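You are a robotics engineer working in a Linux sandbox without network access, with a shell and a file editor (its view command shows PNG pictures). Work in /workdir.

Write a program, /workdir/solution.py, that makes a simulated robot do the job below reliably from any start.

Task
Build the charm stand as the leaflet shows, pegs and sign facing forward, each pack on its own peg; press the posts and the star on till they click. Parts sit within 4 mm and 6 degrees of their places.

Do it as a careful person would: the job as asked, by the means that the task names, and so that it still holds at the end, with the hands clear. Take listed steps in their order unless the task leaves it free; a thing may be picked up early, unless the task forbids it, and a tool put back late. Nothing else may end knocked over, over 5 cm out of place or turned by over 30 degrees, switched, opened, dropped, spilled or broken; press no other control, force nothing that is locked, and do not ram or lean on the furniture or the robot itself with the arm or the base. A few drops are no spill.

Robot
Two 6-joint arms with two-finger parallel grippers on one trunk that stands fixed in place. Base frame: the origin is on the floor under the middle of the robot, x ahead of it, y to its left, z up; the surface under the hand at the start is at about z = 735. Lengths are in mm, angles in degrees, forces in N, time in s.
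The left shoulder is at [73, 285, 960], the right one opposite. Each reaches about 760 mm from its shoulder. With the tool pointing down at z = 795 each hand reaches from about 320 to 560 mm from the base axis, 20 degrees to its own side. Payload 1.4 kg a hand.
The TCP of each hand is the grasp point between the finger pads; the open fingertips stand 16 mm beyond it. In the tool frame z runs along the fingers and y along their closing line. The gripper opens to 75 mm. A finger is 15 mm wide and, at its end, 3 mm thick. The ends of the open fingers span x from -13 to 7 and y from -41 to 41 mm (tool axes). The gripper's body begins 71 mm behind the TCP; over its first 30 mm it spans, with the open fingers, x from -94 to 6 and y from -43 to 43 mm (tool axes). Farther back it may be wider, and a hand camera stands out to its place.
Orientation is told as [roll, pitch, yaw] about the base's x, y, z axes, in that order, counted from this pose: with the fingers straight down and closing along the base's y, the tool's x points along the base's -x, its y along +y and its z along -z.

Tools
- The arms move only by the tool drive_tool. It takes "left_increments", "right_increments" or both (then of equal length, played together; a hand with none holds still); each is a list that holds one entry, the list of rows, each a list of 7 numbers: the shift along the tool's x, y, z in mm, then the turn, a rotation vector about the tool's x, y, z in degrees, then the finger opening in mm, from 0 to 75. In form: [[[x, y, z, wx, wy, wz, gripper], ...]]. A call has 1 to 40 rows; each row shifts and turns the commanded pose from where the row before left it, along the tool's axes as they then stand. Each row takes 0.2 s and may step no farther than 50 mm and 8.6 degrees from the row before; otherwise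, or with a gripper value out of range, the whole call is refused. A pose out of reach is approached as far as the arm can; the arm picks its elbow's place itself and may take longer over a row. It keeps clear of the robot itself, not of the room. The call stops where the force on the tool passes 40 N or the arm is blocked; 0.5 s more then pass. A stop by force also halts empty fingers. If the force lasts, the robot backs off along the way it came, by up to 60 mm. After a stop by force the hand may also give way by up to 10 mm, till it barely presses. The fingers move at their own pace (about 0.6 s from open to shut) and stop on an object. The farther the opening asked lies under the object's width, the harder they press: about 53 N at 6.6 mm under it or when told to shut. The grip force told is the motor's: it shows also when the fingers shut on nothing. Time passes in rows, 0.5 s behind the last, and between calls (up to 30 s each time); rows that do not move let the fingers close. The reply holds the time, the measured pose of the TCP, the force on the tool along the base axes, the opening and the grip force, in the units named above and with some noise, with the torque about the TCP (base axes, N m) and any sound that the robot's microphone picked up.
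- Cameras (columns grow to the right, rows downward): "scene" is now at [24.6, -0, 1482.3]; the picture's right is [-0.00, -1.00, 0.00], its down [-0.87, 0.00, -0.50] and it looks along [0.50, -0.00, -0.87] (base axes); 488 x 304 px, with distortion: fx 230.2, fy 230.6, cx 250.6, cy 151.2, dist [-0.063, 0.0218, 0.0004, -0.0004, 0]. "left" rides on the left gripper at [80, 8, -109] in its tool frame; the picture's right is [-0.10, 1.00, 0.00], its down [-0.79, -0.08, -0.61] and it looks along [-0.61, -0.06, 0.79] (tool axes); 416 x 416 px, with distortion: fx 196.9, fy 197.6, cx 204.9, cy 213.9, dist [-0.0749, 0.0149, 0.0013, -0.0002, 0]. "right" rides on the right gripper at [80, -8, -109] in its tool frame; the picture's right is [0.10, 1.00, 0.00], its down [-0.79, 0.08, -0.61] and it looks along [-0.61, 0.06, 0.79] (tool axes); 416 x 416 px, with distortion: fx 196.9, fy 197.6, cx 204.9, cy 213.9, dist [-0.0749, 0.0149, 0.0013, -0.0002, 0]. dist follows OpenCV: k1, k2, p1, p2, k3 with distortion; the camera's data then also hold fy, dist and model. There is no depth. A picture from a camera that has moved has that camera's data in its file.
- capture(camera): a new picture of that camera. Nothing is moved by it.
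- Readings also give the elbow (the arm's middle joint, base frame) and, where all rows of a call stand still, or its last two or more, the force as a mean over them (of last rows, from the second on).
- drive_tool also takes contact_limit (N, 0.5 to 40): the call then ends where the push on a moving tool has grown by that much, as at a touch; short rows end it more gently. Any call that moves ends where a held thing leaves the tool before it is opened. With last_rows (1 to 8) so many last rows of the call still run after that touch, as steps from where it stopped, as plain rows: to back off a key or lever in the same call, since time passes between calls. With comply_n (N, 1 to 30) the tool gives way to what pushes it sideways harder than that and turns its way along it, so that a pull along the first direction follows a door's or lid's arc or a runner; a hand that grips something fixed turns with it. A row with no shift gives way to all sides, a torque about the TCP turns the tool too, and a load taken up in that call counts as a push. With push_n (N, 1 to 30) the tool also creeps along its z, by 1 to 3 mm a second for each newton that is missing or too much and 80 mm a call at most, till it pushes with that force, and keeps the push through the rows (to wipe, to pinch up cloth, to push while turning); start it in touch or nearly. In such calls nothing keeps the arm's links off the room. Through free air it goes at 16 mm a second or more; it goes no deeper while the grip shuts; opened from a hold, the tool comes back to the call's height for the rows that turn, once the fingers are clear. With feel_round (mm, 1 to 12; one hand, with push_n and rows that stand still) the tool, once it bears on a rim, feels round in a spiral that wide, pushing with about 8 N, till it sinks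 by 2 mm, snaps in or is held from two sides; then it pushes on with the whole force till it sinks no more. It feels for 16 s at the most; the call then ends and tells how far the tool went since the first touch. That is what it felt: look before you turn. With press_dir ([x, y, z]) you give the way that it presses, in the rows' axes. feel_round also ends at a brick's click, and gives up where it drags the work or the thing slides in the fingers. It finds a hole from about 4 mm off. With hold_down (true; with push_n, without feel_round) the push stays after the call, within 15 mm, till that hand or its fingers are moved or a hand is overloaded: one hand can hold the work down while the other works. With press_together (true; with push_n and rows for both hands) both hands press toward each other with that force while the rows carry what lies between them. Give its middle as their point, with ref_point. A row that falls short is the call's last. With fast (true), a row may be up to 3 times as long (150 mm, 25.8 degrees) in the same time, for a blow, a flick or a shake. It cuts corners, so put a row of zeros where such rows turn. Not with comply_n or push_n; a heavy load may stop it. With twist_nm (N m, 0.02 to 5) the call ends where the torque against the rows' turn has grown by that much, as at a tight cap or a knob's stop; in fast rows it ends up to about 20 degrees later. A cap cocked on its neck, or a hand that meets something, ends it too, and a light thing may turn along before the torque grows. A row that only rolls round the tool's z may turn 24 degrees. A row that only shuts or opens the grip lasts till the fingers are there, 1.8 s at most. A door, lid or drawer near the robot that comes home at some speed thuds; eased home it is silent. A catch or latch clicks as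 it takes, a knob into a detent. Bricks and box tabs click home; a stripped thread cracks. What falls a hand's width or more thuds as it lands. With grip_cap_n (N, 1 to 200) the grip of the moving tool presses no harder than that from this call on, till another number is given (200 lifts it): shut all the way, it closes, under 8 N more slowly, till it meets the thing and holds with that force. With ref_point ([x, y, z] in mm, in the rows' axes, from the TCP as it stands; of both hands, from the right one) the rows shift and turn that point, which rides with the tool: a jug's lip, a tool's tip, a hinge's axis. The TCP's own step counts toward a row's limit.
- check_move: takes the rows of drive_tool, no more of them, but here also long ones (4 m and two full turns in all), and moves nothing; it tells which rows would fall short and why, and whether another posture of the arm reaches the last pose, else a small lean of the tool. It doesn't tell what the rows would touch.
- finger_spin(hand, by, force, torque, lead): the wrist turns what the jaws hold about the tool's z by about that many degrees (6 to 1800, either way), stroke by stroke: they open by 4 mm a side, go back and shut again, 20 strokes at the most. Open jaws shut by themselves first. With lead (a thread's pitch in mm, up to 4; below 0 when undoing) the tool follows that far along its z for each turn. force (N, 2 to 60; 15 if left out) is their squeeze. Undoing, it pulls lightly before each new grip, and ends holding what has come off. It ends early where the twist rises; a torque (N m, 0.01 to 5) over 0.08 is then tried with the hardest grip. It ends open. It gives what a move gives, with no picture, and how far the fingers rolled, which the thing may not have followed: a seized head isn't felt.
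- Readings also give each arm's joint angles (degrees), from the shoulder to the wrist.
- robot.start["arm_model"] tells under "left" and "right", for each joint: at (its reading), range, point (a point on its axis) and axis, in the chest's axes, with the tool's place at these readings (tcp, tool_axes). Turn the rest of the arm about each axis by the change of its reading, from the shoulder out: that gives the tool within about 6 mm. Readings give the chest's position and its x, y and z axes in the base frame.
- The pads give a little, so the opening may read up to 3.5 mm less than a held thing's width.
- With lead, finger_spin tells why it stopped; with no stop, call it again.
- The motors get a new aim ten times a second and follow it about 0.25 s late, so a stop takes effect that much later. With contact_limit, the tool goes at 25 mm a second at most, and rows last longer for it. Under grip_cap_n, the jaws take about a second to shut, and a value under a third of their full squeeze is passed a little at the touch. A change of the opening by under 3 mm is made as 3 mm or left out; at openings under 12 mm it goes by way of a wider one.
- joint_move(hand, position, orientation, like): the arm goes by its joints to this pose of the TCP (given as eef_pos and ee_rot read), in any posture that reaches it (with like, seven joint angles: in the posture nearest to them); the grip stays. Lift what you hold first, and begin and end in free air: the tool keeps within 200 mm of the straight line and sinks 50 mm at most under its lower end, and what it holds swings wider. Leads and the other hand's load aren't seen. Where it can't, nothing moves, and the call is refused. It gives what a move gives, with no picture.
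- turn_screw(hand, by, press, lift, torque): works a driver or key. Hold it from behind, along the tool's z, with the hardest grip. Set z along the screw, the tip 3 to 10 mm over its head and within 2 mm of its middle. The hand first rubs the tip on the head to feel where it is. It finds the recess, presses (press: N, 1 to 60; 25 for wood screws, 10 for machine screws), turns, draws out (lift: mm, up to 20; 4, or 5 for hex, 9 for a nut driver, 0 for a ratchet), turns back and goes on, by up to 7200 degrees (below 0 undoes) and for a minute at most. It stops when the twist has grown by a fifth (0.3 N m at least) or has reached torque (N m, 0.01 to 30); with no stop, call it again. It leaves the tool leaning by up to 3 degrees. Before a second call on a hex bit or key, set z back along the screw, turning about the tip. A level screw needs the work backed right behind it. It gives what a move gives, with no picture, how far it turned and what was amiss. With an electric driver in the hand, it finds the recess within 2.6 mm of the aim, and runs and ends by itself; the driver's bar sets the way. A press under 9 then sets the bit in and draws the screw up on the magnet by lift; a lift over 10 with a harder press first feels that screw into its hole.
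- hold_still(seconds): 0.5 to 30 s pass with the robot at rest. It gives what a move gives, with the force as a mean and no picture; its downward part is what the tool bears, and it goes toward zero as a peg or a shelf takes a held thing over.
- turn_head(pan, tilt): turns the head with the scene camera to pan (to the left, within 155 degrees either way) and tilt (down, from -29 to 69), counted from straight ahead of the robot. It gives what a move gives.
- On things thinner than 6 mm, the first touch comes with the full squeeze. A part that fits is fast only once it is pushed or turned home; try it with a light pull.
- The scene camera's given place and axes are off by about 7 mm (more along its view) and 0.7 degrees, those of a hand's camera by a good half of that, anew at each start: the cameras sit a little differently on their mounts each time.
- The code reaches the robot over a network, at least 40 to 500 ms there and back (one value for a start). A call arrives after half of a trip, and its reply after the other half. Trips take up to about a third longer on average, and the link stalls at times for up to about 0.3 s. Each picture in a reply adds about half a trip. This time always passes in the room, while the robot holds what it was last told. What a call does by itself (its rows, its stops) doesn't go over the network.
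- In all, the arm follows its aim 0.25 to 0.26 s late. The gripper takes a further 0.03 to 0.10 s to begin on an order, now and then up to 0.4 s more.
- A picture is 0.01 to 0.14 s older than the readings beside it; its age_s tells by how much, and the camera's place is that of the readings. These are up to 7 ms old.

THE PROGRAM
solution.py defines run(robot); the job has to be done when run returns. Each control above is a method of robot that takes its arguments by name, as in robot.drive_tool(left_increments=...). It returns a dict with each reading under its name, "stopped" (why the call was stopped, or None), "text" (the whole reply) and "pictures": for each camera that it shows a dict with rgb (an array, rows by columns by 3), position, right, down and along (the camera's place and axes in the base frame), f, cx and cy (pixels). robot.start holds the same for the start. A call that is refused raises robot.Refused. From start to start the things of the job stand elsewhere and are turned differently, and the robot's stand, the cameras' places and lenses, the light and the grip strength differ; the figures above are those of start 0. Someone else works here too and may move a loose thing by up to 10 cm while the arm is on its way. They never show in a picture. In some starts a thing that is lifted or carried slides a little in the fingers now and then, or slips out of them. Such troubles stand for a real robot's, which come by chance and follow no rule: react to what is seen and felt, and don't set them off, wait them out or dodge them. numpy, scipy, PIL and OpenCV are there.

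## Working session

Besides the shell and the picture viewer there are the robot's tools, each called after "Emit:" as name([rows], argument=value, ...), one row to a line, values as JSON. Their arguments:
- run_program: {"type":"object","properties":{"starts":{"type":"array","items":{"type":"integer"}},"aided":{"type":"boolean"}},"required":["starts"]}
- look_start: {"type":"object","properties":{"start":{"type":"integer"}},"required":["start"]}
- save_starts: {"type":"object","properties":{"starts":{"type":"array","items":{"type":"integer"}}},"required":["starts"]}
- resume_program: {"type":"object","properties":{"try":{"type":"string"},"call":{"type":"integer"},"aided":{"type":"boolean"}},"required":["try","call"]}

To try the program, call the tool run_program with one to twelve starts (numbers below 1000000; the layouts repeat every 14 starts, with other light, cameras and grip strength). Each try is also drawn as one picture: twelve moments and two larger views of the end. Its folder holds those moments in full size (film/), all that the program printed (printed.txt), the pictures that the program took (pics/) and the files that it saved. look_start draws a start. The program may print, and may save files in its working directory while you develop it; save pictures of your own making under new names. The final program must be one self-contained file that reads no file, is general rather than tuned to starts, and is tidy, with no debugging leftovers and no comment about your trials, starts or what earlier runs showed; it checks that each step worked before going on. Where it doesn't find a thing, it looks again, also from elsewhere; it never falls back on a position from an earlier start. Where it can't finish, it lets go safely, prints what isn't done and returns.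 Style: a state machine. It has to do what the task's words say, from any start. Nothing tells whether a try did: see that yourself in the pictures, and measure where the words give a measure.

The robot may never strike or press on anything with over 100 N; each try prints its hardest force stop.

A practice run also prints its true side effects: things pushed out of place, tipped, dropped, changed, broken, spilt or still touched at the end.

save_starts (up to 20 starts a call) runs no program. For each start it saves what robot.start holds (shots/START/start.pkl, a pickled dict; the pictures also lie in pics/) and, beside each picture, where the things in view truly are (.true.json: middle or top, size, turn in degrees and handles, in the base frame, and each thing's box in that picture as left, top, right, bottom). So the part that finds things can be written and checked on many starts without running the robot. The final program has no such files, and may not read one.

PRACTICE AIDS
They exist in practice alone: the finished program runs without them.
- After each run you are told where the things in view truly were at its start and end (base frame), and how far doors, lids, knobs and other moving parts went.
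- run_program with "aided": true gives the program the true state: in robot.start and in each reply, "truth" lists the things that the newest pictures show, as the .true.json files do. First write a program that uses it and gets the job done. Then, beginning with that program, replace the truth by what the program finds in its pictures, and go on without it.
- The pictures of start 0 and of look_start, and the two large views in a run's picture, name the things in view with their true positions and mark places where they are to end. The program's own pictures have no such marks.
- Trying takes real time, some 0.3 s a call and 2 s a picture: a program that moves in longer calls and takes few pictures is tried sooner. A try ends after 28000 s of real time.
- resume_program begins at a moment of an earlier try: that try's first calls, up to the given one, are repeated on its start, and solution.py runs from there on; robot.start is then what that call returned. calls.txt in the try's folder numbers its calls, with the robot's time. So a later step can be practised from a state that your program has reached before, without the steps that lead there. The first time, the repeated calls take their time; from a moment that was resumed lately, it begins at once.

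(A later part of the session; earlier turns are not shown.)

```bash
cd /workdir; cat src/f_job.py
```

```text
from e_plan import *  # dev


# ---------------------------------------------------------------- the stand

Seat = namedtuple('Seat', 'kind colour tier y')
PACK_ROWS = ('red', 'yellow', 'blue'), ('pink', 'purple', 'green')
STEPS = [step for tier, row in enumerate(PACK_ROWS) for step in (
    [Seat('post', 'wood', tier, y) for y in (STUD_APART, -STUD_APART)],
    [Seat('rail', 'white', tier, 0)],
    [Seat('pack', colour, tier, y) for colour, y in zip(row, (PEG_APART, 0, -PEG_APART))])]
STEPS += [[Seat('sign', 'teal', 1, 0)], [Seat('star', 'gold', 1, 0)]]
SEATS = [seat for step in STEPS for seat in step]

PACK_FORWARD, PACK_DROP = 30.5, HOLE_TOP - PEG_RADIUS * 2 ** 0.5 - PEG_HEIGHT
PACK_SQUEEZE = 20  # N; the full grip would crush a pack
PACK_LIFT = 4.5  # this high over its hanging place, a pack has the peg in the middle of its hole

# How a part goes on: how far it slides, the points that have to meet and how closely,
# how well it then sits, and how far off it may stay if it doesn't go home.
Joint = namedtuple('Joint', 'depth points within play slack')
HOLES = np.array([(0, STUD_APART, 0), (0, -STUD_APART, 0)])
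BASE, EYE = np.zeros((1, 3)), np.array([(PACK_DROP + PEG_HEIGHT - PACK_LIFT) * Z])
JOINTS = {'post': Joint(14, BASE, 0.8, spread(0.15, 0.1), spread((0.4, 0.4, 3), (2, 2, 0.5))),
          'rail': Joint(28, HOLES, 0.8, spread(0.4, (0.1, 2, 0.15)), spread((0.3, 0.3, 6), (3, 3, 0.1))),
          'pack': Joint(-PEG_TIP - PACK_FORWARD, EYE, 1.5, spread(1.5, 1.5), spread((5, 1, 1), (3, 3, 5))),
          'sign': Joint(14, HOLES, 0.8, spread(0.4, (0.1, 1, 0.15)), spread((0.3, 0.3, 6), (3, 3, 0.1))),
          'star': Joint(8, BASE, 0.5, spread(0.3, (0.3, 0.3, 2)), spread((0.3, 0.3, 3), (3, 3, 6)))}
SNAPPED = {'post': (0.15, 0.1), 'star': (0.8, 2)}  # how closely the parts that click then sit
TOPS = {'post': POST_TOP, 'sign': SIGN_TOP, 'star': 38.5}

FACING_YAWS = {'foot': range(-40, 41, 8), 'leaflet': range(-30, 31, 6), 'sign': range(-88, 89, 8),
               'rail': range(-88, 89, 8), 'pack': range(-90, 90, 15), 'post': range(-45, 45, 15),
               'star': range(-30, 31, 30)}
VIEWS = [(True, 20, -20), (True, 30, -85), (False, 30, -50), (True, 55, 0), (True, 5, 40), (False, 45, 0)]  # near hand?, pitch, yaw
SWEEP = [np.array((x, y, TABLE)) for x in (380, 580) for y in (0, -200, 200, -420, 420)]


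def seat_on_foot(seat):
    """A part's place on the finished stand, in the foot's frame."""
    rail = FOOT_TOP + seat.tier * (POST_SHOULDER + RAIL_TOP) + POST_SHOULDER
    z = {'post': rail - POST_SHOULDER, 'rail': rail, 'pack': rail - PACK_DROP, 'sign': rail + RAIL_TOP,
         'star': rail + RAIL_TOP + SIGN_TOP}[seat.kind]
    return pose((STUD_BACK - PACK_FORWARD * (seat.kind == 'pack'), seat.y, z))


def on_table(points):
    return (points[:, 0] > 150) & (points[:, 0] < 900) & (abs(points[:, 1]) < 660)


def around(middle):
    return lambda points: on_table(points) & (np.linalg.norm((points - middle)[:, :2], axis=1) < 170)


def takes(seat, part):
    return (seat.kind, seat.colour) == (part.kind, part.colour)


def last_step(part):
    return max(index for index, step in enumerate(STEPS) if any(takes(seat, part) for seat in step))


def describe(seat):
    side = {1: 'left ', 0: '', -1: 'right '}[int(np.sign(seat.y))]
    name = {'pack': f'{seat.colour} pack', 'sign': 'sign', 'star': 'star'}
    return name.get(seat.kind, f'{("lower", "upper")[seat.tier]} {side}{seat.kind}')


# ---------------------------------------------------------------- the job

Move = namedtuple('Move', 'part seat take leave')
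MOST_SETBACKS, MOST_MOVES, MOST_PECKS = 30, 80, 14
KEEP_OUT = 130  # other parts this near may hinder a hand


class Job:
    """The state machine: each state is a method that returns the next one."""

    def __init__(self, robot):
        self.robot = robot
        self.foot = Part('foot', 'wood')
        order = ['sign', 'rail', 'pack', 'post', 'star']
        self.parts = [self.foot, Part('leaflet', 'white')] + sorted(
            (Part(seat.kind, seat.colour) for seat in SEATS), key=lambda part: order.index(part.kind))
        self.belief = Belief(self.parts)
        self.planner = Planner(self.belief)
        self.sounds = Sounds()
        self.arms = {}
        for hand in SIDES:
            self.arms[hand] = Arm(robot, self.belief, hand, self.sounds, self.arms)
        self.move = self.escape = self.helper = None
        self.within_reach = set()
        self.setbacks = self.moves = self.tries = 0
        self.snaps_before = 0  # the count of snaps when the held part was taken
        self.mends = Counter()
        self.free = 0.0  # what the working arm seems to bear when it touches nothing

    @property
    def built(self):
        return {part.seat: part for part in self.parts if part.seat}

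    @property
    def arm(self):
        return self.arms[self.move.take.hand]

    def step(self):
        """The number of the first step that isn't done."""
        return next((index for index, step in enumerate(STEPS) if not set(step) <= set(self.built)), len(STEPS))

    def missing(self):
        return [part for part in self.parts if part.local is None and part.kind != 'leaflet']

    def unclicked(self):
        """Whether a post or the star on the stand has not clicked, or has popped out since."""
        return self.sounds.snaps - self.sounds.pops < sum(seat.kind in SNAPPED for seat in self.built)

    def clicked(self):
        """Whether the part of this move has clicked home; it must not be pulled at then."""
        return self.move.seat and self.move.part.kind in SNAPPED and self.sounds.snaps > self.snaps_before

    # -- looking

    def slid(self, part, shift, turn):
        return {part: level_doubt(part, self.belief.where(part), shift, turn)} if part.local is not None else {}

    def look(self, camera, jumps=None, fingers=False):
        """Takes a picture and follows the parts in it; one that has left its place is sought near by, or lost."""
        belief, jumps = self.belief, jumps or {}
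        reply = self.robot.capture(camera=camera)
        self.sounds.hear(reply)
        picture = belief.prepare(reply['pictures'][camera], camera)
        note_before(self, picture, jumps)  # dev
        if fingers:
            belief.fit_fingers(picture)
        belief.track_all(picture, jumps)
        note_picture(self, picture)  # dev
        for part in belief.known():
            if self.gone(part, picture, part in jumps):
                if part is self.foot:
                    self.seek(picture, part, around(belief.middle(part)))
                elif part.fallen or not self.seek(picture, part, around(belief.middle(part)), 0.75):
                    self.lose(part)
        return picture

    def gone(self, part, picture, watched):
        """Whether a part that can fall or be moved fails to show where it should."""
        fit, far = part.fit, np.linalg.norm(self.belief.middle(part) - picture.pose[:3, 3]) > 450
        if fit is None or fit.share < (0.3 if part is self.foot else 0.6) or far and picture.camera != 'scene':
            return False
        shows = part.plain(fit) or convincing(fit) and (far or part.carrier is not None)
        part.misses = 0 if shows else part.misses + 1
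        movable = part.carrier is None or part.seat and part.kind in ('pack', 'star')
        return movable and not shows and (watched or fit.colour < 0.12 or part.misses > 2)

    def lose(self, part):
        note('LOST', part)  # dev
        self.belief.forget(part)

    def seek(self, picture, part, inside=on_table, least=0.55):
        """Seeks a part that stands upright on the table, and takes it into the belief if it shows that well."""
        fit, at = self.belief.find(picture, part, FACING_YAWS[part.kind], inside)
        note('seek', part, fit and (fit.edges, fit.colour, fit.share), at)  # dev
        if not convincing(fit) or fit.edges < least:
            return False
        self.belief.put(part, None, at, level_doubt(part, at, 30, 5))
        if part.kind != 'leaflet':
            self.belief.absorb_found(picture, part, fit)
        part.seat, part.fit = None, fit
        self.within_reach = set() if part is self.foot else self.within_reach - {part}
        return True

    def inspect(self, part, target, patience):
        """Looks for a part round a point from one side after another, till the pictures agree on how it lies."""
        belief, pictures, evidence = self.belief, [], 0
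        leads = [(self.goal(seat), spread(2, 3)) for seat in self.open_seats(part)]
        for near, pitch, yaw in VIEWS:
            hand = 'left' if (target[1] > 0) == near else 'right'
            if not self.view(hand, target, pitch, yaw * SIDES[hand], 250):
                continue
            pictures.append(self.look(hand))
            if part is self.foot:
                return self.seek(pictures[0], part)
            for leaning in (False, True):
                leads += belief.leads(pictures[-1], part, around(target), leaning)
            at, fits = belief.locate(part, pictures, leads)
            evidence = sum(fit.share * min(fit.edges / 0.8, 1) ** 3 for fit in fits if convincing(fit) and part.plain(fit))
            note('inspect', part, at is not None and (place(at, part.body.centre), at[2, :3]), evidence, *[fit[2:] for fit in fits])  # dev
            if evidence > 1.4 or evidence < 0.15 and len(pictures) >= patience:
                break
            if evidence > 0.15:
                target = place(at, part.body.centre)
        if evidence > 0.55:
            self.adopt(part, at)
        return evidence > 0.55

    def open_seats(self, part):
        """The seats of the step at hand, or of earlier ones, that wait for such a part."""
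        steps = STEPS[:self.step() + 1] if self.foot.local is not None else []
        return [seat for step in steps for seat in step if takes(seat, part) and seat not in self.built]

    def adopt(self, part, at):
        """Takes a part that was found anew into the belief, on its seat if it is there."""
        if part.kind == 'sign' and at[:3, 1] @ (Y if part.last is None else part.last[:3, 1]) < 0:
            at = at @ pose(turn=180 * Z)
        if at[2, 2] < 0.95:  # of the poses that look alike, take the one that is nearest to those in TOPPLES
            at = min((at @ pose(turn=angle * Z) for angle in SYMMETRIES.get(part.kind, [0])), key=lambda at: 2 * at[2, 0] - at[2, 1])
        self.belief.put(part, None, at, spread(1.5, 2))
        self.within_reach.discard(part)
        part.fallen = part.fallen or at[2, 2] < 0.95
        for seat, angle in itertools.product(self.open_seats(part), SYMMETRIES.get(part.kind, [0])):
            distance, turn = apart(at @ pose(turn=angle * Z), self.goal(seat))
            if distance < 15 and turn < 20:
                part.local = at @ pose(turn=angle * Z)
                self.belief.hand_over(part, self.foot)
                part.seat = seat if self.sits(part, seat) else None

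    def slipped(self, shift, turn, aslant):
        """The covariance of a slide and turn of the held part between the pads, and of a smaller one across them."""
        return doubt_along(inv(self.move.part.local), (shift, aslant / 2.4, shift), (aslant, turn, aslant))

    def find_in_hand(self):
        """Finds the held part in the fingers, where it may have slid, and the stand, which may have been pushed."""
        part, _, take, _ = self.move
        for slip in ((4, 6, 1.2), (12, 25, 4), (8, 12, 12)):
            self.look(take.hand, {part: self.slipped(*slip), **self.slid(self.foot, 10, 4)})
            if part.plain(part.fit) and part.fit.edges > 0.65:
                break
        return part.plain(part.fit)

    def look_at_work(self):
        if not self.find_in_hand():
            raise Setback(f'the {self.move.part} does not show in the hand')
        stand = self.foot.fit
        if self.move.seat and stand is not None and stand.share > 0.12 and stand.edges < 0.5:
            raise Setback('the stand is not where it was')
        if self.helper:
            self.look(self.helper, {self.move.part: self.slipped(2.5, 2, 1)})

    def call_helper(self):
        """Brings the other hand's camera to see the work from the side: one camera judges distance poorly."""
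        hand = other_hand(self.move.take.hand)
        yaws = [yaw_of(self.arm.tool @ inv(FINGERS_DOWN)) + turn for turn in (-90, 90)]
        target = place(self.target(), JOINTS[self.move.part.kind].points[-(hand == 'right')] + 10 * Z)
        if not self.helper and self.view(hand, target, 40, min(yaws, key=lambda yaw: abs(yaw + 45 * SIDES[hand])), 240):
            self.helper = hand

    # -- going places

    def go(self, hand, tool, short=0):
        """Takes a hand to a pose, or till it is `short` of it, with the other hand out of the way; tells whether it moved."""
        arm = self.arms[hand]
        if not any(part.carrier == other_hand(hand) for part in self.parts):
            self.park(other_hand(hand))
        path = self.planner.route(hand, tool, max(arm.asked, arm.opening))
        if short:
            path = refined(np.vstack([arm.joints, path]))
            far = np.linalg.norm(self.belief.posture(hand, path).tool[:, :3, 3] - tool[:3, 3], axis=1) > short
            path = path[1:np.flatnonzero(np.r_[True, far])[-1]]
        if len(path):
            arm.follow(path)
        return len(path) > 0

    def park(self, hand):
        arm, self.helper = self.arms[hand], None
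        if abs(arm.joints - inverse(hand, PARKED[hand])[0]).max() > 12:
            try:
                path = self.planner.route(hand, PARKED[hand], arm.opening)
            except Setback:
                arm.shift(15 * Z - 40 * arm.tool[:3, 2])
                raise
            arm.follow(path)

    def view(self, hand, target, pitch, yaw, distance=320):
        """Takes a hand to where its camera sees a point past the fingers; tells whether there was such a place."""
        options = sorted(itertools.product((0, 12, -12, 25, 38), (0, 20, -20, 40, -40), (0, 70)),
                         key=lambda option: abs(option[0]) + abs(option[1]) / 2 + option[2] / 5)
        obstacles = self.planner.obstacles()
        if any(part.carrier == other_hand(hand) for part in self.parts):
            obstacles += self.planner.arm_obstacles(other_hand(hand))
        for more_pitch, more_yaw, farther in options:
            turn = pose(target, (yaw + more_yaw) * Z) @ pose(turn=-(pitch + more_pitch) * Y) @ FINGERS_DOWN
            tool = turn @ pose(-CAMERA_MOUNTS[hand][:3, 3] - unit(np.array([-0.3, 0, 0.95])) * (distance + farther))
            if (self.planner.room(hand, tool)[0] > 6 and self.planner.headroom(hand, tool) > OVER_ALL - 20
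                    and self.planner.clearance(hand, tool[None], 75, obstacles, 45) >= 45):
                self.arms[hand].asked = 75
                self.go(hand, tool)
                return True
        return False

    # -- places

    def goal(self, seat):
        """Where a part is to go: by the part that it hangs or sits on, or else by the foot."""
< truncated lines 294-538 >
..., 1.5)
        self.arm.set_fingers(0, PACK_SQUEEZE if part.kind == 'pack' else 200)
        note('closed', self.arm.opening)  # dev

    def grasp(self):
        part, _, take, _ = self.move
        belief, arm = self.belief, self.arm
        way = self.spot_of(part).way
        self.shut_fingers()
        if not take.grip.width - 4 < arm.opening < take.grip.width + 3:
            self.lose(part)
            raise Setback(f'the fingers missed the {part}')
        self.snaps_before = self.sounds.snaps
        belief.hand_over(part, take.hand)
        belief.loosen(part, doubt_along(take.grip.tool, (0.7, 2, 0.7), (2, 1, 2)))
        belief.tie(part, take.hand, inv(take.grip.tool), (50, 0.7, 50), (1.5, 50, 1.5), take.grip.tool)
        self.escape = pose(way) @ arm.tool
        arm.shift(way[2] * Z)
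        if way[:2].any():
            arm.slide(self.escape)
        return self.carry

    def carry(self):
        """Takes the part to where its last straight way begins, and checks that the grip still suits the goal."""
        part, seat, take, leave = self.move
        for short in (100, 0):
            self.escape = None
            if not self.go(take.hand, self.tool_for(self.way(part.kind) if seat else LIFT), short) and short:
                continue
            self.escape = self.arm.tool
            self.belief.loosen(part, self.slipped(0.4, 0.6, 0.4))
            self.look_at_work()
            for planned, true in ((leave.grip.tool, inv(part.local)), (leave.at, self.target())):
                distance, angle = apart(planned, true)
                if distance > 6 or angle > 4:
                    return self.rethink
        return self.set_down if seat is None else self.hang if part.kind == 'pack' else self.fit_on

    def rethink(self):
        """Plans anew for the held part, with the grip as it truly is."""
        part, seat, take, _ = self.move
        take = take._replace(grip=take.grip._replace(tool=inv(part.local)))
        self.moves += 1
        leave = None
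        if seat and self.moves < MOST_MOVES:
            spot = self.spot_for(seat, part)
            options = (self.planner.access(take.hand, part, take.grip, spot._replace(at=at)) for at in alike(part, spot.at))
            leave = min(filter(None, options), key=lambda access: access.cost, default=None)
        if leave is None:
            option = self.moves < MOST_MOVES + 3 and self.relay(part, last_step(part), take)
            if not option:
                return self.abandon
            seat, leave = None, option[0].leave
        self.move = Move(part, seat, take, leave)
        note('rethink', part, seat, leave)  # dev
        return self.carry

    def line_up(self, offset, way):
        """Brings the held part along `way` to its goal, shifted by `offset`, till a picture agrees."""
        part = self.move.part
        points, within = JOINTS[part.kind].points, JOINTS[part.kind].within
        for attempt in range(5):
            self.arm.approach(self.tool_for(offset), place(part.local, points), way, 0.6 * within, 1.0 + within / 3)
            self.look_at_work()
            miss = self.misfit() - offset
            aside = np.linalg.norm(miss - np.outer(miss @ way, way), axis=1).max()
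            note('line_up', miss.ravel(), twist_between(self.target(), self.belief.where(part))[3:] / DEG)  # dev
            if aside < within * (1 + attempt / 4) and apart(self.target(), self.belief.where(part))[1] < 3:
                return
        raise Setback(f'the {part} does not line up')

    def lower(self, height, load, stride):
        """Lowers the held part till it is that high over its goal or the arm bears that load; returns its height."""
        part = self.move.part
        middle = JOINTS[part.kind].points.mean(0)
        floor = place(self.target(), middle)[2]
        return self.arm.sink(place(part.local, middle), floor + height, load, stride) - floor

    def fit_on(self):
        """Starts a post, a rail, the sign or the star on what it fits; from a rim it lifts and tries a little aside."""
        part, arm = self.move.part, self.arm
        depth = JOINTS[part.kind].depth
        for peck in range(MOST_PECKS):
            if peck == (part.kind != 'star'):
                self.call_helper()
            self.line_up(turns_about(Z, [137.5 * peck])[0] @ X * 0.45 * max(peck - 1, 0) ** 0.5 + (depth + 3) * Z, -Z)
            self.free = arm.bearing
            over = self.lower(depth - 4, self.free + 3 + peck / 5, 5)
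            self.belief.loosen(self.foot, self.slid(self.foot, 0.7, 0.2)[self.foot])
            self.belief.loosen(part, self.slipped(0.3, 0.6, 0.2))
            note('peck', peck, over - depth, arm.bearing - self.free, self.misfit().ravel())  # dev
            if over + GIVE * max(arm.bearing - self.free, 0) < depth - 3:
                return self.press_on if part.kind in SNAPPED else self.slide_on
            arm.step((depth + 8 - over) * Z)
        raise Setback(f'the {part} does not go on')

    def slide_on(self):
        """Lowers a rail or the sign along the tenons, once a picture shows that both its ends are on them."""
        part = self.move.part
        depth = JOINTS[part.kind].depth
        self.look_at_work()
        if self.misfit()[:, 2].max() > depth - 2:
            self.lower(depth - 7, self.free + 3, 3)
            self.look_at_work()
        note('started', self.misfit().ravel())  # dev
        if self.misfit()[:, 2].max() > depth - 2:
            raise Setback(f'one end of the {part} does not go on')
        self.lower(1, self.free + 4.5, 5)
        note('slid', self.misfit().ravel(), self.arm.bearing - self.free)  # dev
        return self.let_go

    def press_on(self):
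        """Lowers a post or the star till it meets its catch, and presses till it clicks, unless the grip is too flat."""
        part, snaps = self.move.part, self.sounds.snaps
        self.lower(2, self.free + 5, 4)
        self.lower(-3, self.free + 4, 1.5)
        if self.sounds.snaps == snaps and self.arm.tool[2, 2] < -0.55:
            self.arm.press(part.local[:3, 3], self.free)
        return self.let_go

    def hang(self):
        """Threads a pack onto its peg and lowers it."""
        part, seat, _, _ = self.move
        arm, depth = self.arm, JOINTS['pack'].depth
        peg = self.belief.where(self.built[Seat('rail', 'white', seat.tier, 0)])[:3, 0]
        self.line_up(PACK_LIFT * Z - (depth + 5) * peg, peg)
        arm.shift((depth - 7) * peg, 2)
        self.belief.loosen(self.foot, self.slid(self.foot, 1.5, 0.5)[self.foot])
        self.look_at_work()
        note('threaded', self.misfit().ravel())  # dev
        if self.misfit()[0] @ peg < -depth + 5:
            raise Setback(f'the {part} is not on its peg')
        arm.approach(self.tool_for(2 * Z), place(part.local, JOINTS['pack'].points), peg, 1.3, 2.5, 1.0, 6)
        note('hung', self.misfit().ravel())  # dev
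        return self.let_go

    def set_down(self):
        part, arm = self.move.part, self.arm
        arm.approach(self.tool_for(4 * Z), place(part.local, JOINTS[part.kind].points), -Z, 2.0, 1.2)
        self.lower(-0.5, arm.bearing + 4, 2)
        return self.let_go

    def let_go(self):
        part, seat, take, leave = self.move
        belief, arm = self.belief, self.arm
        at, goal = belief.where(part), seat and self.goal(seat)
        arm.set_fingers(leave.opening)
        belief.let_wander(take.hand, 0.7)
        if seat:
            belief.put(part, self.foot, inv(belief.where(self.foot)) @ goal, JOINTS[part.kind].play + spread(0.5, 0.3))
            belief.loosen(self.foot, self.slid(self.foot, 2, 0.7)[self.foot])
            for other in self.built.values():
                if other.kind in ('rail', 'pack') and other.seat.tier == seat.tier - (part.kind == 'post'):
                    belief.loosen(other, JOINTS[other.kind].play / 2)
        else:
            at = level(part.body, at, leave.at)
            belief.put(part, None, at, level_doubt(part, at, 2, 3))
            self.within_reach.add(part)
        self.escape = pose(leave.back) @ arm.tool
        arm.slide(self.escape, 2)
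        return self.check

    def check(self):
        """Looks whether the part sits where it was let go, and again from elsewhere if it doesn't seem to."""
        part, seat, take, _ = self.move
        self.escape = None
        if seat is None:
            self.look(take.hand, self.slid(part, 5, 8))
            return self.choose
        if self.clicked():
            self.belief.tie(part, self.foot, seat_on_foot(seat), *SNAPPED[part.kind])
            self.look(take.hand, self.slid(self.foot, 10, 4))
            part.seat = seat
            return self.choose
        self.look(take.hand, {part: JOINTS[part.kind].slack, **self.slid(self.foot, 10, 4)})
        if not (part.plain(part.fit) and self.sits(part, seat, 2.8)):
            doubt = JOINTS[part.kind].slack if part.plain(part.fit) else spread(4, 5)
            for hand in (other_hand(take.hand), take.hand):
                if self.view(hand, self.belief.middle(part), 35, -45 * SIDES[hand], 240):
                    self.look(hand, {part: doubt, **self.slid(self.foot, 10, 4)})
                    break
        if not part.plain(part.fit):
            self.lose(part)
        elif self.sits(part, seat):
            part.seat = seat
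        return self.choose

    def sits(self, part, seat, within=3.7):
        points = np.r_[JOINTS[part.kind].points, [part.body.centre]]
        miss = np.linalg.norm(place(part.local, points) - place(seat_on_foot(seat), points), axis=1).max()
        note('sits', part, miss, part.local[:3, 3] - seat_on_foot(seat)[:3, 3], twist_between(seat_on_foot(seat), part.local)[3:] / DEG)  # dev
        return miss < within and apart(part.local, seat_on_foot(seat))[1] < 5.5

    # -- states: troubles and the end

    def recover(self):
        """Backs out after a setback, and goes on with what is in the hand or looks over the table."""
        self.setbacks += 1
        if self.move is None:
            return self.choose
        (part, seat, take, leave), arm = self.move, self.arm
        escape, self.escape = self.escape, None
        self.tries += 1
        if part.carrier == take.hand and self.clicked():
            return self.let_go
        if part.carrier == take.hand and arm.opening < max(take.grip.width - 4.5, 1):
            part.fallen = True
            self.lose(part)
        holding = part.carrier == take.hand
        if escape is not None:
            self.planner.failures.append((take.hand, (leave if holding else take).at @ take.grip.tool))
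        if not holding and arm.asked < take.grip.width:
            arm.set_fingers(take.opening)
        if escape is not None:
            arm.slide(escape)
        if not holding:
            return self.check if part.carrier is self.foot and not part.seat else self.choose
        if self.tries > 4:
            return self.abandon
        if self.tries > 2 or self.setbacks >= MOST_SETBACKS:
            self.move = Move(part, None, take, leave)
        self.look('scene', self.slid(self.foot, 10, 4))
        self.find_in_hand()
        return self.rethink

    def mend(self):
        """Presses with the shut fingers on the star and on top of each column of posts, till all have clicked."""
        self.mends[self.sounds.pops, len(self.built)] += 1
        tops = {}
        for seat in sorted(self.built, key=SEATS.index):
            for y in {'post': [seat.y], 'sign': [STUD_APART, -STUD_APART], 'star': [0]}.get(seat.kind, []):
                tops[y] = place(seat_on_foot(seat), (0, y - seat.y, TOPS[seat.kind]))
        for top in reversed(tops.values()):
            if self.unclicked():
                self.press_at(top)
        return self.choose

    def press_at(self, top):
        found = self.planner.poke(place(self.belief.where(self.foot), top))
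        if found is None:
            return
        hand, turn = found
        arm, tips = self.arms[hand], FINGERTIPS

        def tool(over):
            return pose(place(self.belief.where(self.foot), top) + over * Z) @ turn @ pose(-tips)

        self.go(hand, tool(30))
        arm.set_fingers(0)
        self.look(hand, self.slid(self.foot, 10, 4))
        arm.approach(tool(7), tips, -Z, 1.0, 2.0)
        free = arm.bearing
        if arm.sink(tips, place(tool(-4), tips)[2], free + 4, 1.5) > place(tool(-3), tips)[2]:
            arm.press(tips, free)
        arm.shift(30 * Z)
        for part in self.built.values():
            self.belief.loosen(part, JOINTS[part.kind].play + spread((0.3, 0.3, 1.5), 0.4))
        self.look(hand, self.slid(self.foot, 10, 4))

    def abandon(self):
        """Lowers what the hand holds, where it is, till it touches, and lets go."""
        part, arm = self.move.part, self.arm
        start, free = arm.tool, arm.bearing
        for _ in range(50):
            lowest = place(self.belief.where(part), part.body.rims)[:, 2].min() - TABLE
            if arm.bearing > free + 7 or min(lowest, self.planner.headroom(arm.hand, arm.tool) - 3) < 1:
                break
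            arm.shift(-np.clip(lowest / 3, 2, 6) * Z)
        self.lose(part)
        arm.set_fingers(max(arm.opening + 12, self.move.leave.opening))
        arm.slide(start)
        if self.escape is not None:
            arm.slide(self.escape)
        return self.choose

    def review(self):
        """Looks at the finished stand from the front; a part that is off its seat is put on again."""
        middle = place(self.belief.where(self.foot), (0, 0, 110))
        for hand, side in SIDES.items():
            if self.view(hand, middle, 35, -25 * side, 300):
                self.look(hand, {**{part: JOINTS[part.kind].slack for part in self.built.values() if part.kind != 'post'}, **self.slid(self.foot, 10, 4)})
                break
        for seat, part in self.built.items():
            if not self.sits(part, seat) and part.kind == 'pack':
                part.seat = None
        return self.finish if len(self.built) == len(SEATS) else self.choose

    def finish(self):
        self.move = None
        for hand in SIDES:
            self.park(hand)

    def run(self):
        state = self.begin
        while state and self.setbacks < MOST_SETBACKS + 5:
            try:
                note('STATE', state.__name__)  # dev
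                state = state()
            except (Setback, self.robot.Refused) as setback:
                print(f'Setback: {setback}.')
                note('SETBACK', setback)  # dev
                state = self.recover
        left = [describe(seat) for seat in SEATS if seat not in self.built or not self.sits(self.built[seat], seat)]
        print('Not done: ' + ', '.join(left) + '.' if left else 'The stand is built.')


def run(robot):
    robot = start_notes(robot)  # dev
    try:  # dev
        Job(robot).run()
    finally:  # dev
        end_notes()  # dev
```

```bash
cd /workdir; sed -n 290,545p src/f_job.py
```

```text
    # -- places

    def goal(self, seat):
        """Where a part is to go: by the part that it hangs or sits on, or else by the foot."""
        mate = {'pack': Seat('rail', 'white', seat.tier, 0), 'star': Seat('sign', 'teal', 1, 0)}.get(seat.kind)
        if mate not in self.built:
            return self.belief.where(self.foot) @ seat_on_foot(seat)
        at = self.belief.where(self.built[mate]) @ inv(seat_on_foot(mate)) @ seat_on_foot(seat)
        if seat.kind == 'pack':
            peg = (PACK_DROP + PEG_HEIGHT) * Z
            return pose(place(at, peg) - peg, yaw_of(at) * Z)
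        return at

    def way(self, kind):
        """The straight way by which a part leaves its seat."""
        if kind == 'pack':
            return PACK_LIFT * Z - (JOINTS[kind].depth + 20) * self.belief.where(self.foot)[:3, 0]
        return (JOINTS[kind].depth + 18) * Z

    def spot_of(self, part):
        """Where a part is, and the way by which it comes free: off its seat, up, or out from under something."""
        at, obstacles = self.belief.where(part), self.planner.obstacles(part)
        if part.carrier and any(takes(seat, part) and apart(seat_on_foot(seat), part.local)[0] < 30 for seat in SEATS):
            return Spot(at, self.way(part.kind), obstacles)
        ahead = self.belief.where(self.foot)[:3, 0]
        ways = [LIFT] + [up * Z + along * ahead for up in (8, 1.5) for along in (-70, 60)]

        def room(way):
            return min(gap(part.body, line(at, pose(way) @ at, 6)[1:], body, other, 0) for body, other in obstacles)

        return Spot(at, LIFT if room(LIFT) > -2 else max(ways, key=room), obstacles)

    def hinders(self, part):
        """Whether a loose part lies on the foot, or so near that it is in the way of the building."""
        stand, at = self.belief.where(self.foot), self.belief.where(part)
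        return any(gap(part.body, at, body, stand @ local, 10) < 6
                   for body, local in [(self.foot.body, np.eye(4))] + [(BODIES[seat.kind], seat_on_foot(seat)) for seat in SEATS])

    def spot_for(self, seat, part):
        return Spot(self.goal(seat), self.way(seat.kind), self.planner.obstacles(part), seat.kind != 'pack')

    def obstacles_at(self, index, part):
        """What will stand round a part when the step of that number comes."""
        foot = self.belief.where(self.foot)
        used = [other for other in self.belief.known() if other.loose and last_step(other) < index]
        return self.planner.obstacles(part, *used) + [(BODIES[seat.kind], foot @ seat_on_foot(seat))
                                                      for step in STEPS[:index] for seat in step if seat not in self.built]

    def target(self):
        """The held part's goal as it is now believed, turned as the move has it."""
        part, seat, _, leave = self.move
        return min(alike(part, self.goal(seat)), key=lambda at: apart(at, leave.at)[1]) if seat else leave.at

    def tool_for(self, offset):
        return pose(offset) @ self.target() @ inv(self.move.part.local)

    def misfit(self):
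        """From the held part's goal to the part, at each point where they have to meet."""
        part = self.move.part
        points = JOINTS[part.kind].points
        return place(self.belief.where(part), points) - place(self.target(), points)

    # -- choosing a move

    def shut_in(self, part):
        """Whether the growing stand will keep the hands from a part, or be hindered by it."""
        if part not in self.within_reach:
            near = gap(part.body, self.belief.where(part), self.foot.body, self.belief.where(self.foot), 150) < 150
            spot = self.spot_of(part)._replace(obstacles=self.obstacles_at(last_step(part), part))
            if near and (self.hinders(part) or not any(take.cost < 5 for take in self.planner.accesses(part, [spot], 3))):
                return True
            self.within_reach.add(part)
        return False

    def relay(self, part, index, held=None, avoiding=()):
        """A move that sets a part down where it can be taken on to its seat in the step of that number."""
        seat = next(seat for seat in STEPS[index] if takes(seat, part) and seat not in self.built)
        start, later = self.spot_of(part), self.obstacles_at(index, part)
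        for goal in [self.spot_for(seat, part)._replace(obstacles=later)] + [None] * bool(held or avoiding):
            plan = self.planner.relay(part, start, goal, [*later, *avoiding], held)
            if plan:
                return Move(part, None, *plan[:2]), plan[2]
        return None

    def rescues(self, pairs, index):
        """Moves that bring out parts of later steps while the stand is still low."""
        for part in self.belief.known():
            if part.loose and last_step(part) > index and all(part is not wanted for _, wanted in pairs) and self.shut_in(part):
                pair = [(next(seat for seat in STEPS[last_step(part)] if takes(seat, part)), part)]
                helps = itertools.chain(self.clearings(pair, index), self.tugs(pair, index))
                yield self.relay(part, last_step(part)) or next(filter(None, helps), None)

    def urgent(self, part, index):
        return part.carrier or part.fallen or self.hinders(part) or last_step(part) > index and self.shut_in(part)

    def seatings(self, pairs, index):
        """Moves that take a part to its seat; if all of those are awkward, also moves that set one down first."""
        pairs = [(seat, part) for seat, part in pairs if not self.blocked(seat, part)]
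        options = []
        for seat, part in pairs:
            plan = self.planner.direct(part, self.spot_of(part), self.spot_for(seat, part))
            if plan:
                options.append((Move(part, seat, *plan), plan[0].cost + plan[1].cost))
        if min((cost for _, cost in options), default=np.inf) > MOVE_COST + 3:
            options += [self.relay(part, index) for _, part in pairs]
        return options

    def blocked(self, seat, part):
        """Whether another loose part lies where this one has to pass onto its seat."""
        way = line(self.goal(seat), pose(self.way(seat.kind)) @ self.goal(seat))
        return any(gap(part.body, way, other.body, self.belief.where(other), 5) < 1
                   for other in self.belief.known() if other.loose and other is not part)

    def clearings(self, pairs, index):
        """Moves that take away the nearest of the loose parts round a part or its seat, if those are what hinders it."""
        belief = self.belief
        for seat, part in pairs:
            spot = self.spot_for(seat, part)
            if not self.blocked(seat, part) and self.planner.accesses(part, [spot], 1):
                spot = self.spot_of(part)
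            middle = place(spot.at, part.body.centre)
            ranges = {other: other.body.distance(place(inv(belief.where(other)), middle))
                      for other in belief.known() if other.loose and other is not part}
            near = sorted((other for other in ranges if ranges[other] < KEEP_OUT), key=ranges.get)
            if near and self.planner.accesses(part, [spot._replace(obstacles=self.planner.obstacles(part, *near))], 1):
                zone = Body().block(circle(KEEP_OUT), -250, 100).done(), pose(middle)
                yield next(filter(None, (self.relay(other, last_step(other), avoiding=[zone]) for other in near)), None)

    def tugs(self, pairs, index):
        """Moves that draw a part that no grip suits into the open: to the front of the stand, or round to its side."""
        stand = self.belief.where(self.foot)
        for part in {part for _, part in pairs}:
            x, y, z = place(inv(stand), self.belief.middle(part))
            toward = (-130, y / 2, z) if x < 50 and abs(y) < 150 else (30, np.copysign(270, y), z)
            plan = self.planner.tug(part, place(stand, toward))
            yield plan and (Move(part, None, *plan), 0)

    # -- states: finding things

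    def begin(self):
        self.robot.turn_head(pan=0, tilt=55)
        for hand, arm in self.arms.items():
            arm.follow(inverse(hand, line(arm.told, PARKED[hand], 40)))
            arm.jump(arm.command)
        picture = self.look('scene')
        for part in self.parts:
            self.seek(picture, part)
        note_picture(self, picture)  # dev
        return self.calibrate

    def calibrate(self):
        """Looks at the parts with each hand from several sides, which shows how the arms and cameras truly sit."""
        foot = self.belief.where(self.foot)[:3, 3] if self.foot.local is not None else SWEEP[0]
        for hand, side in SIDES.items():
            places = [self.belief.where(part)[:3, 3] for part in self.belief.known() if part.loose]
            middle = np.mean([at for at in places if side * (at[1] - foot[1]) > 0] or [foot], 0)
            for target, pitch, yaw in ((foot + 40 * side * Y, 20, -20 * side), ((foot + middle) / 2, 35, -40 * side),
                                       (middle, 15, -75 * side), (middle, 35, 10 * side)):
                if self.view(hand, target, pitch, yaw):
                    picture = self.look(hand, fingers=True)
                    for part in self.missing():
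                        self.seek(picture, part)
        return self.choose

    def search(self):
        """Looks for each missing part where the head seems to see it and where it was last, and then all over the table."""
        belief, sought = self.belief, set()
        for hand in SIDES:
            self.park(hand)
        picture = self.look('scene', self.slid(self.foot, 10, 4))
        while part := next((part for part in self.missing() if part not in sought), None):
            sought.add(part)
            glimpse = belief.locate(part, [picture], belief.leads(picture, part, on_table, False))[0]
            likely = [np.minimum(place(at, part.body.centre), (np.inf, np.inf, TABLE + 60)) for at in (glimpse, part.last)
                      if at is not None]
            if not any(self.inspect(part, target, 4) for target in likely) and not any(self.inspect(part, target, 1) for target in SWEEP):
                print(f'The {part} is not to be seen.')
                self.setbacks += 4
        return self.plan

    def choose(self):
        """Makes sure of what is built and of where the other parts are."""
        self.move, self.escape, self.tries = None, None, 0
        if self.setbacks >= MOST_SETBACKS:
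            return self.finish
        self.look('scene', self.slid(self.foot, 10, 4))
        if self.missing():
            return self.search
        return self.mend if self.unclicked() and self.mends[self.sounds.pops, len(self.built)] < 2 else self.plan

    def plan(self):
        """Picks the next move: a part to its seat if that can be done, else one that makes it possible."""
        index = self.step()
        self.moves += 1
        if self.foot.local is None or self.moves > MOST_MOVES:
            return self.finish
        if index == len(STEPS):
            return self.review
        for part in self.belief.known():
            if part.kind in ('pack', 'star') and part.loose and not part.fallen and self.belief.where(part)[0, 0] < 0:
                self.belief.turn_round(part)
        seats = [seat for seat in STEPS[index] if seat not in self.built]
        pairs = [(seat, part) for seat in (seats[:1] if seats[0].kind == 'post' else seats)
                 for part in self.belief.known() if part.loose and takes(seat, part)]
        urgent = [pair for pair in pairs if self.urgent(pair[1], index)]
        others = [pair for pair in pairs if pair not in urgent]
        for some, moves in [(pairs, self.rescues), *itertools.product((urgent, others), (self.seatings, self.clearings, self.tugs))]:
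            options = list(filter(None, moves(some, index)))
            if options:
                self.move = min(options, key=lambda option: option[1])[0]
                note('move', self.move.part, self.move.seat, self.move.take, self.move.leave)  # dev
                return self.reach
        return self.choose if self.missing() else self.finish

    # -- states: one move

    def reach(self):
        """Brings the hand before the part, and looks twice on the way whether it still stands as planned."""
        part, _, take, _ = self.move
        self.arm.asked, known = take.opening, len(self.belief.known())
        for short in (90, 0):
            self.go(take.hand, pose(take.back) @ self.belief.where(part) @ take.grip.tool, short)
            self.look(take.hand, {**self.slid(part, 4, 8), **self.slid(self.foot, 10, 4)})
            if len(self.belief.known()) < known:
                return self.choose
            distance, angle = apart(self.belief.where(part), take.at)
            if distance > 5 or angle > 6:
                return self.choose
        if not part.plain(part.fit) or part.fit.edges < 0.72 - 0.1 * (part.doubts + (part.kind == 'star')):
            part.doubts += 1
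            self.lose(part)
            raise Setback(f'the {part} does not lie as it seemed')
        return self.grasp if any(take.grip is grip for grip in GRIPS[part.kind]) else self.tug

    def tug(self):
        """Pinches a part as it lies, draws it out and puts it down again; it is then looked for anew."""
        part, _, take, leave = self.move
        self.shut_fingers()
        self.planner.failures.append((take.hand, self.arm.tool))
        self.belief.hand_over(part, take.hand)
        self.arm.shift(3 * Z)
        self.arm.shift((leave.at - take.at)[:3, 3] - 3 * Z)
        self.escape = pose(leave.back) @ self.arm.tool
        return self.abandon

    def shut_fingers(self):
        part, _, take, _ = self.move
        self.escape = self.arm.tool
        self.arm.approach(self.belief.where(part) @ take.grip.tool, np.zeros(3), -unit(take.back), 1.2, 1.5)
        self.arm.set_fingers(0, PACK_SQUEEZE if part.kind == 'pack' else 200)
        note('closed', self.arm.opening)  # dev

    def grasp(self):
        part, _, take, _ = self.move
        belief, arm = self.belief, self.arm
        way = self.spot_of(part).way
```

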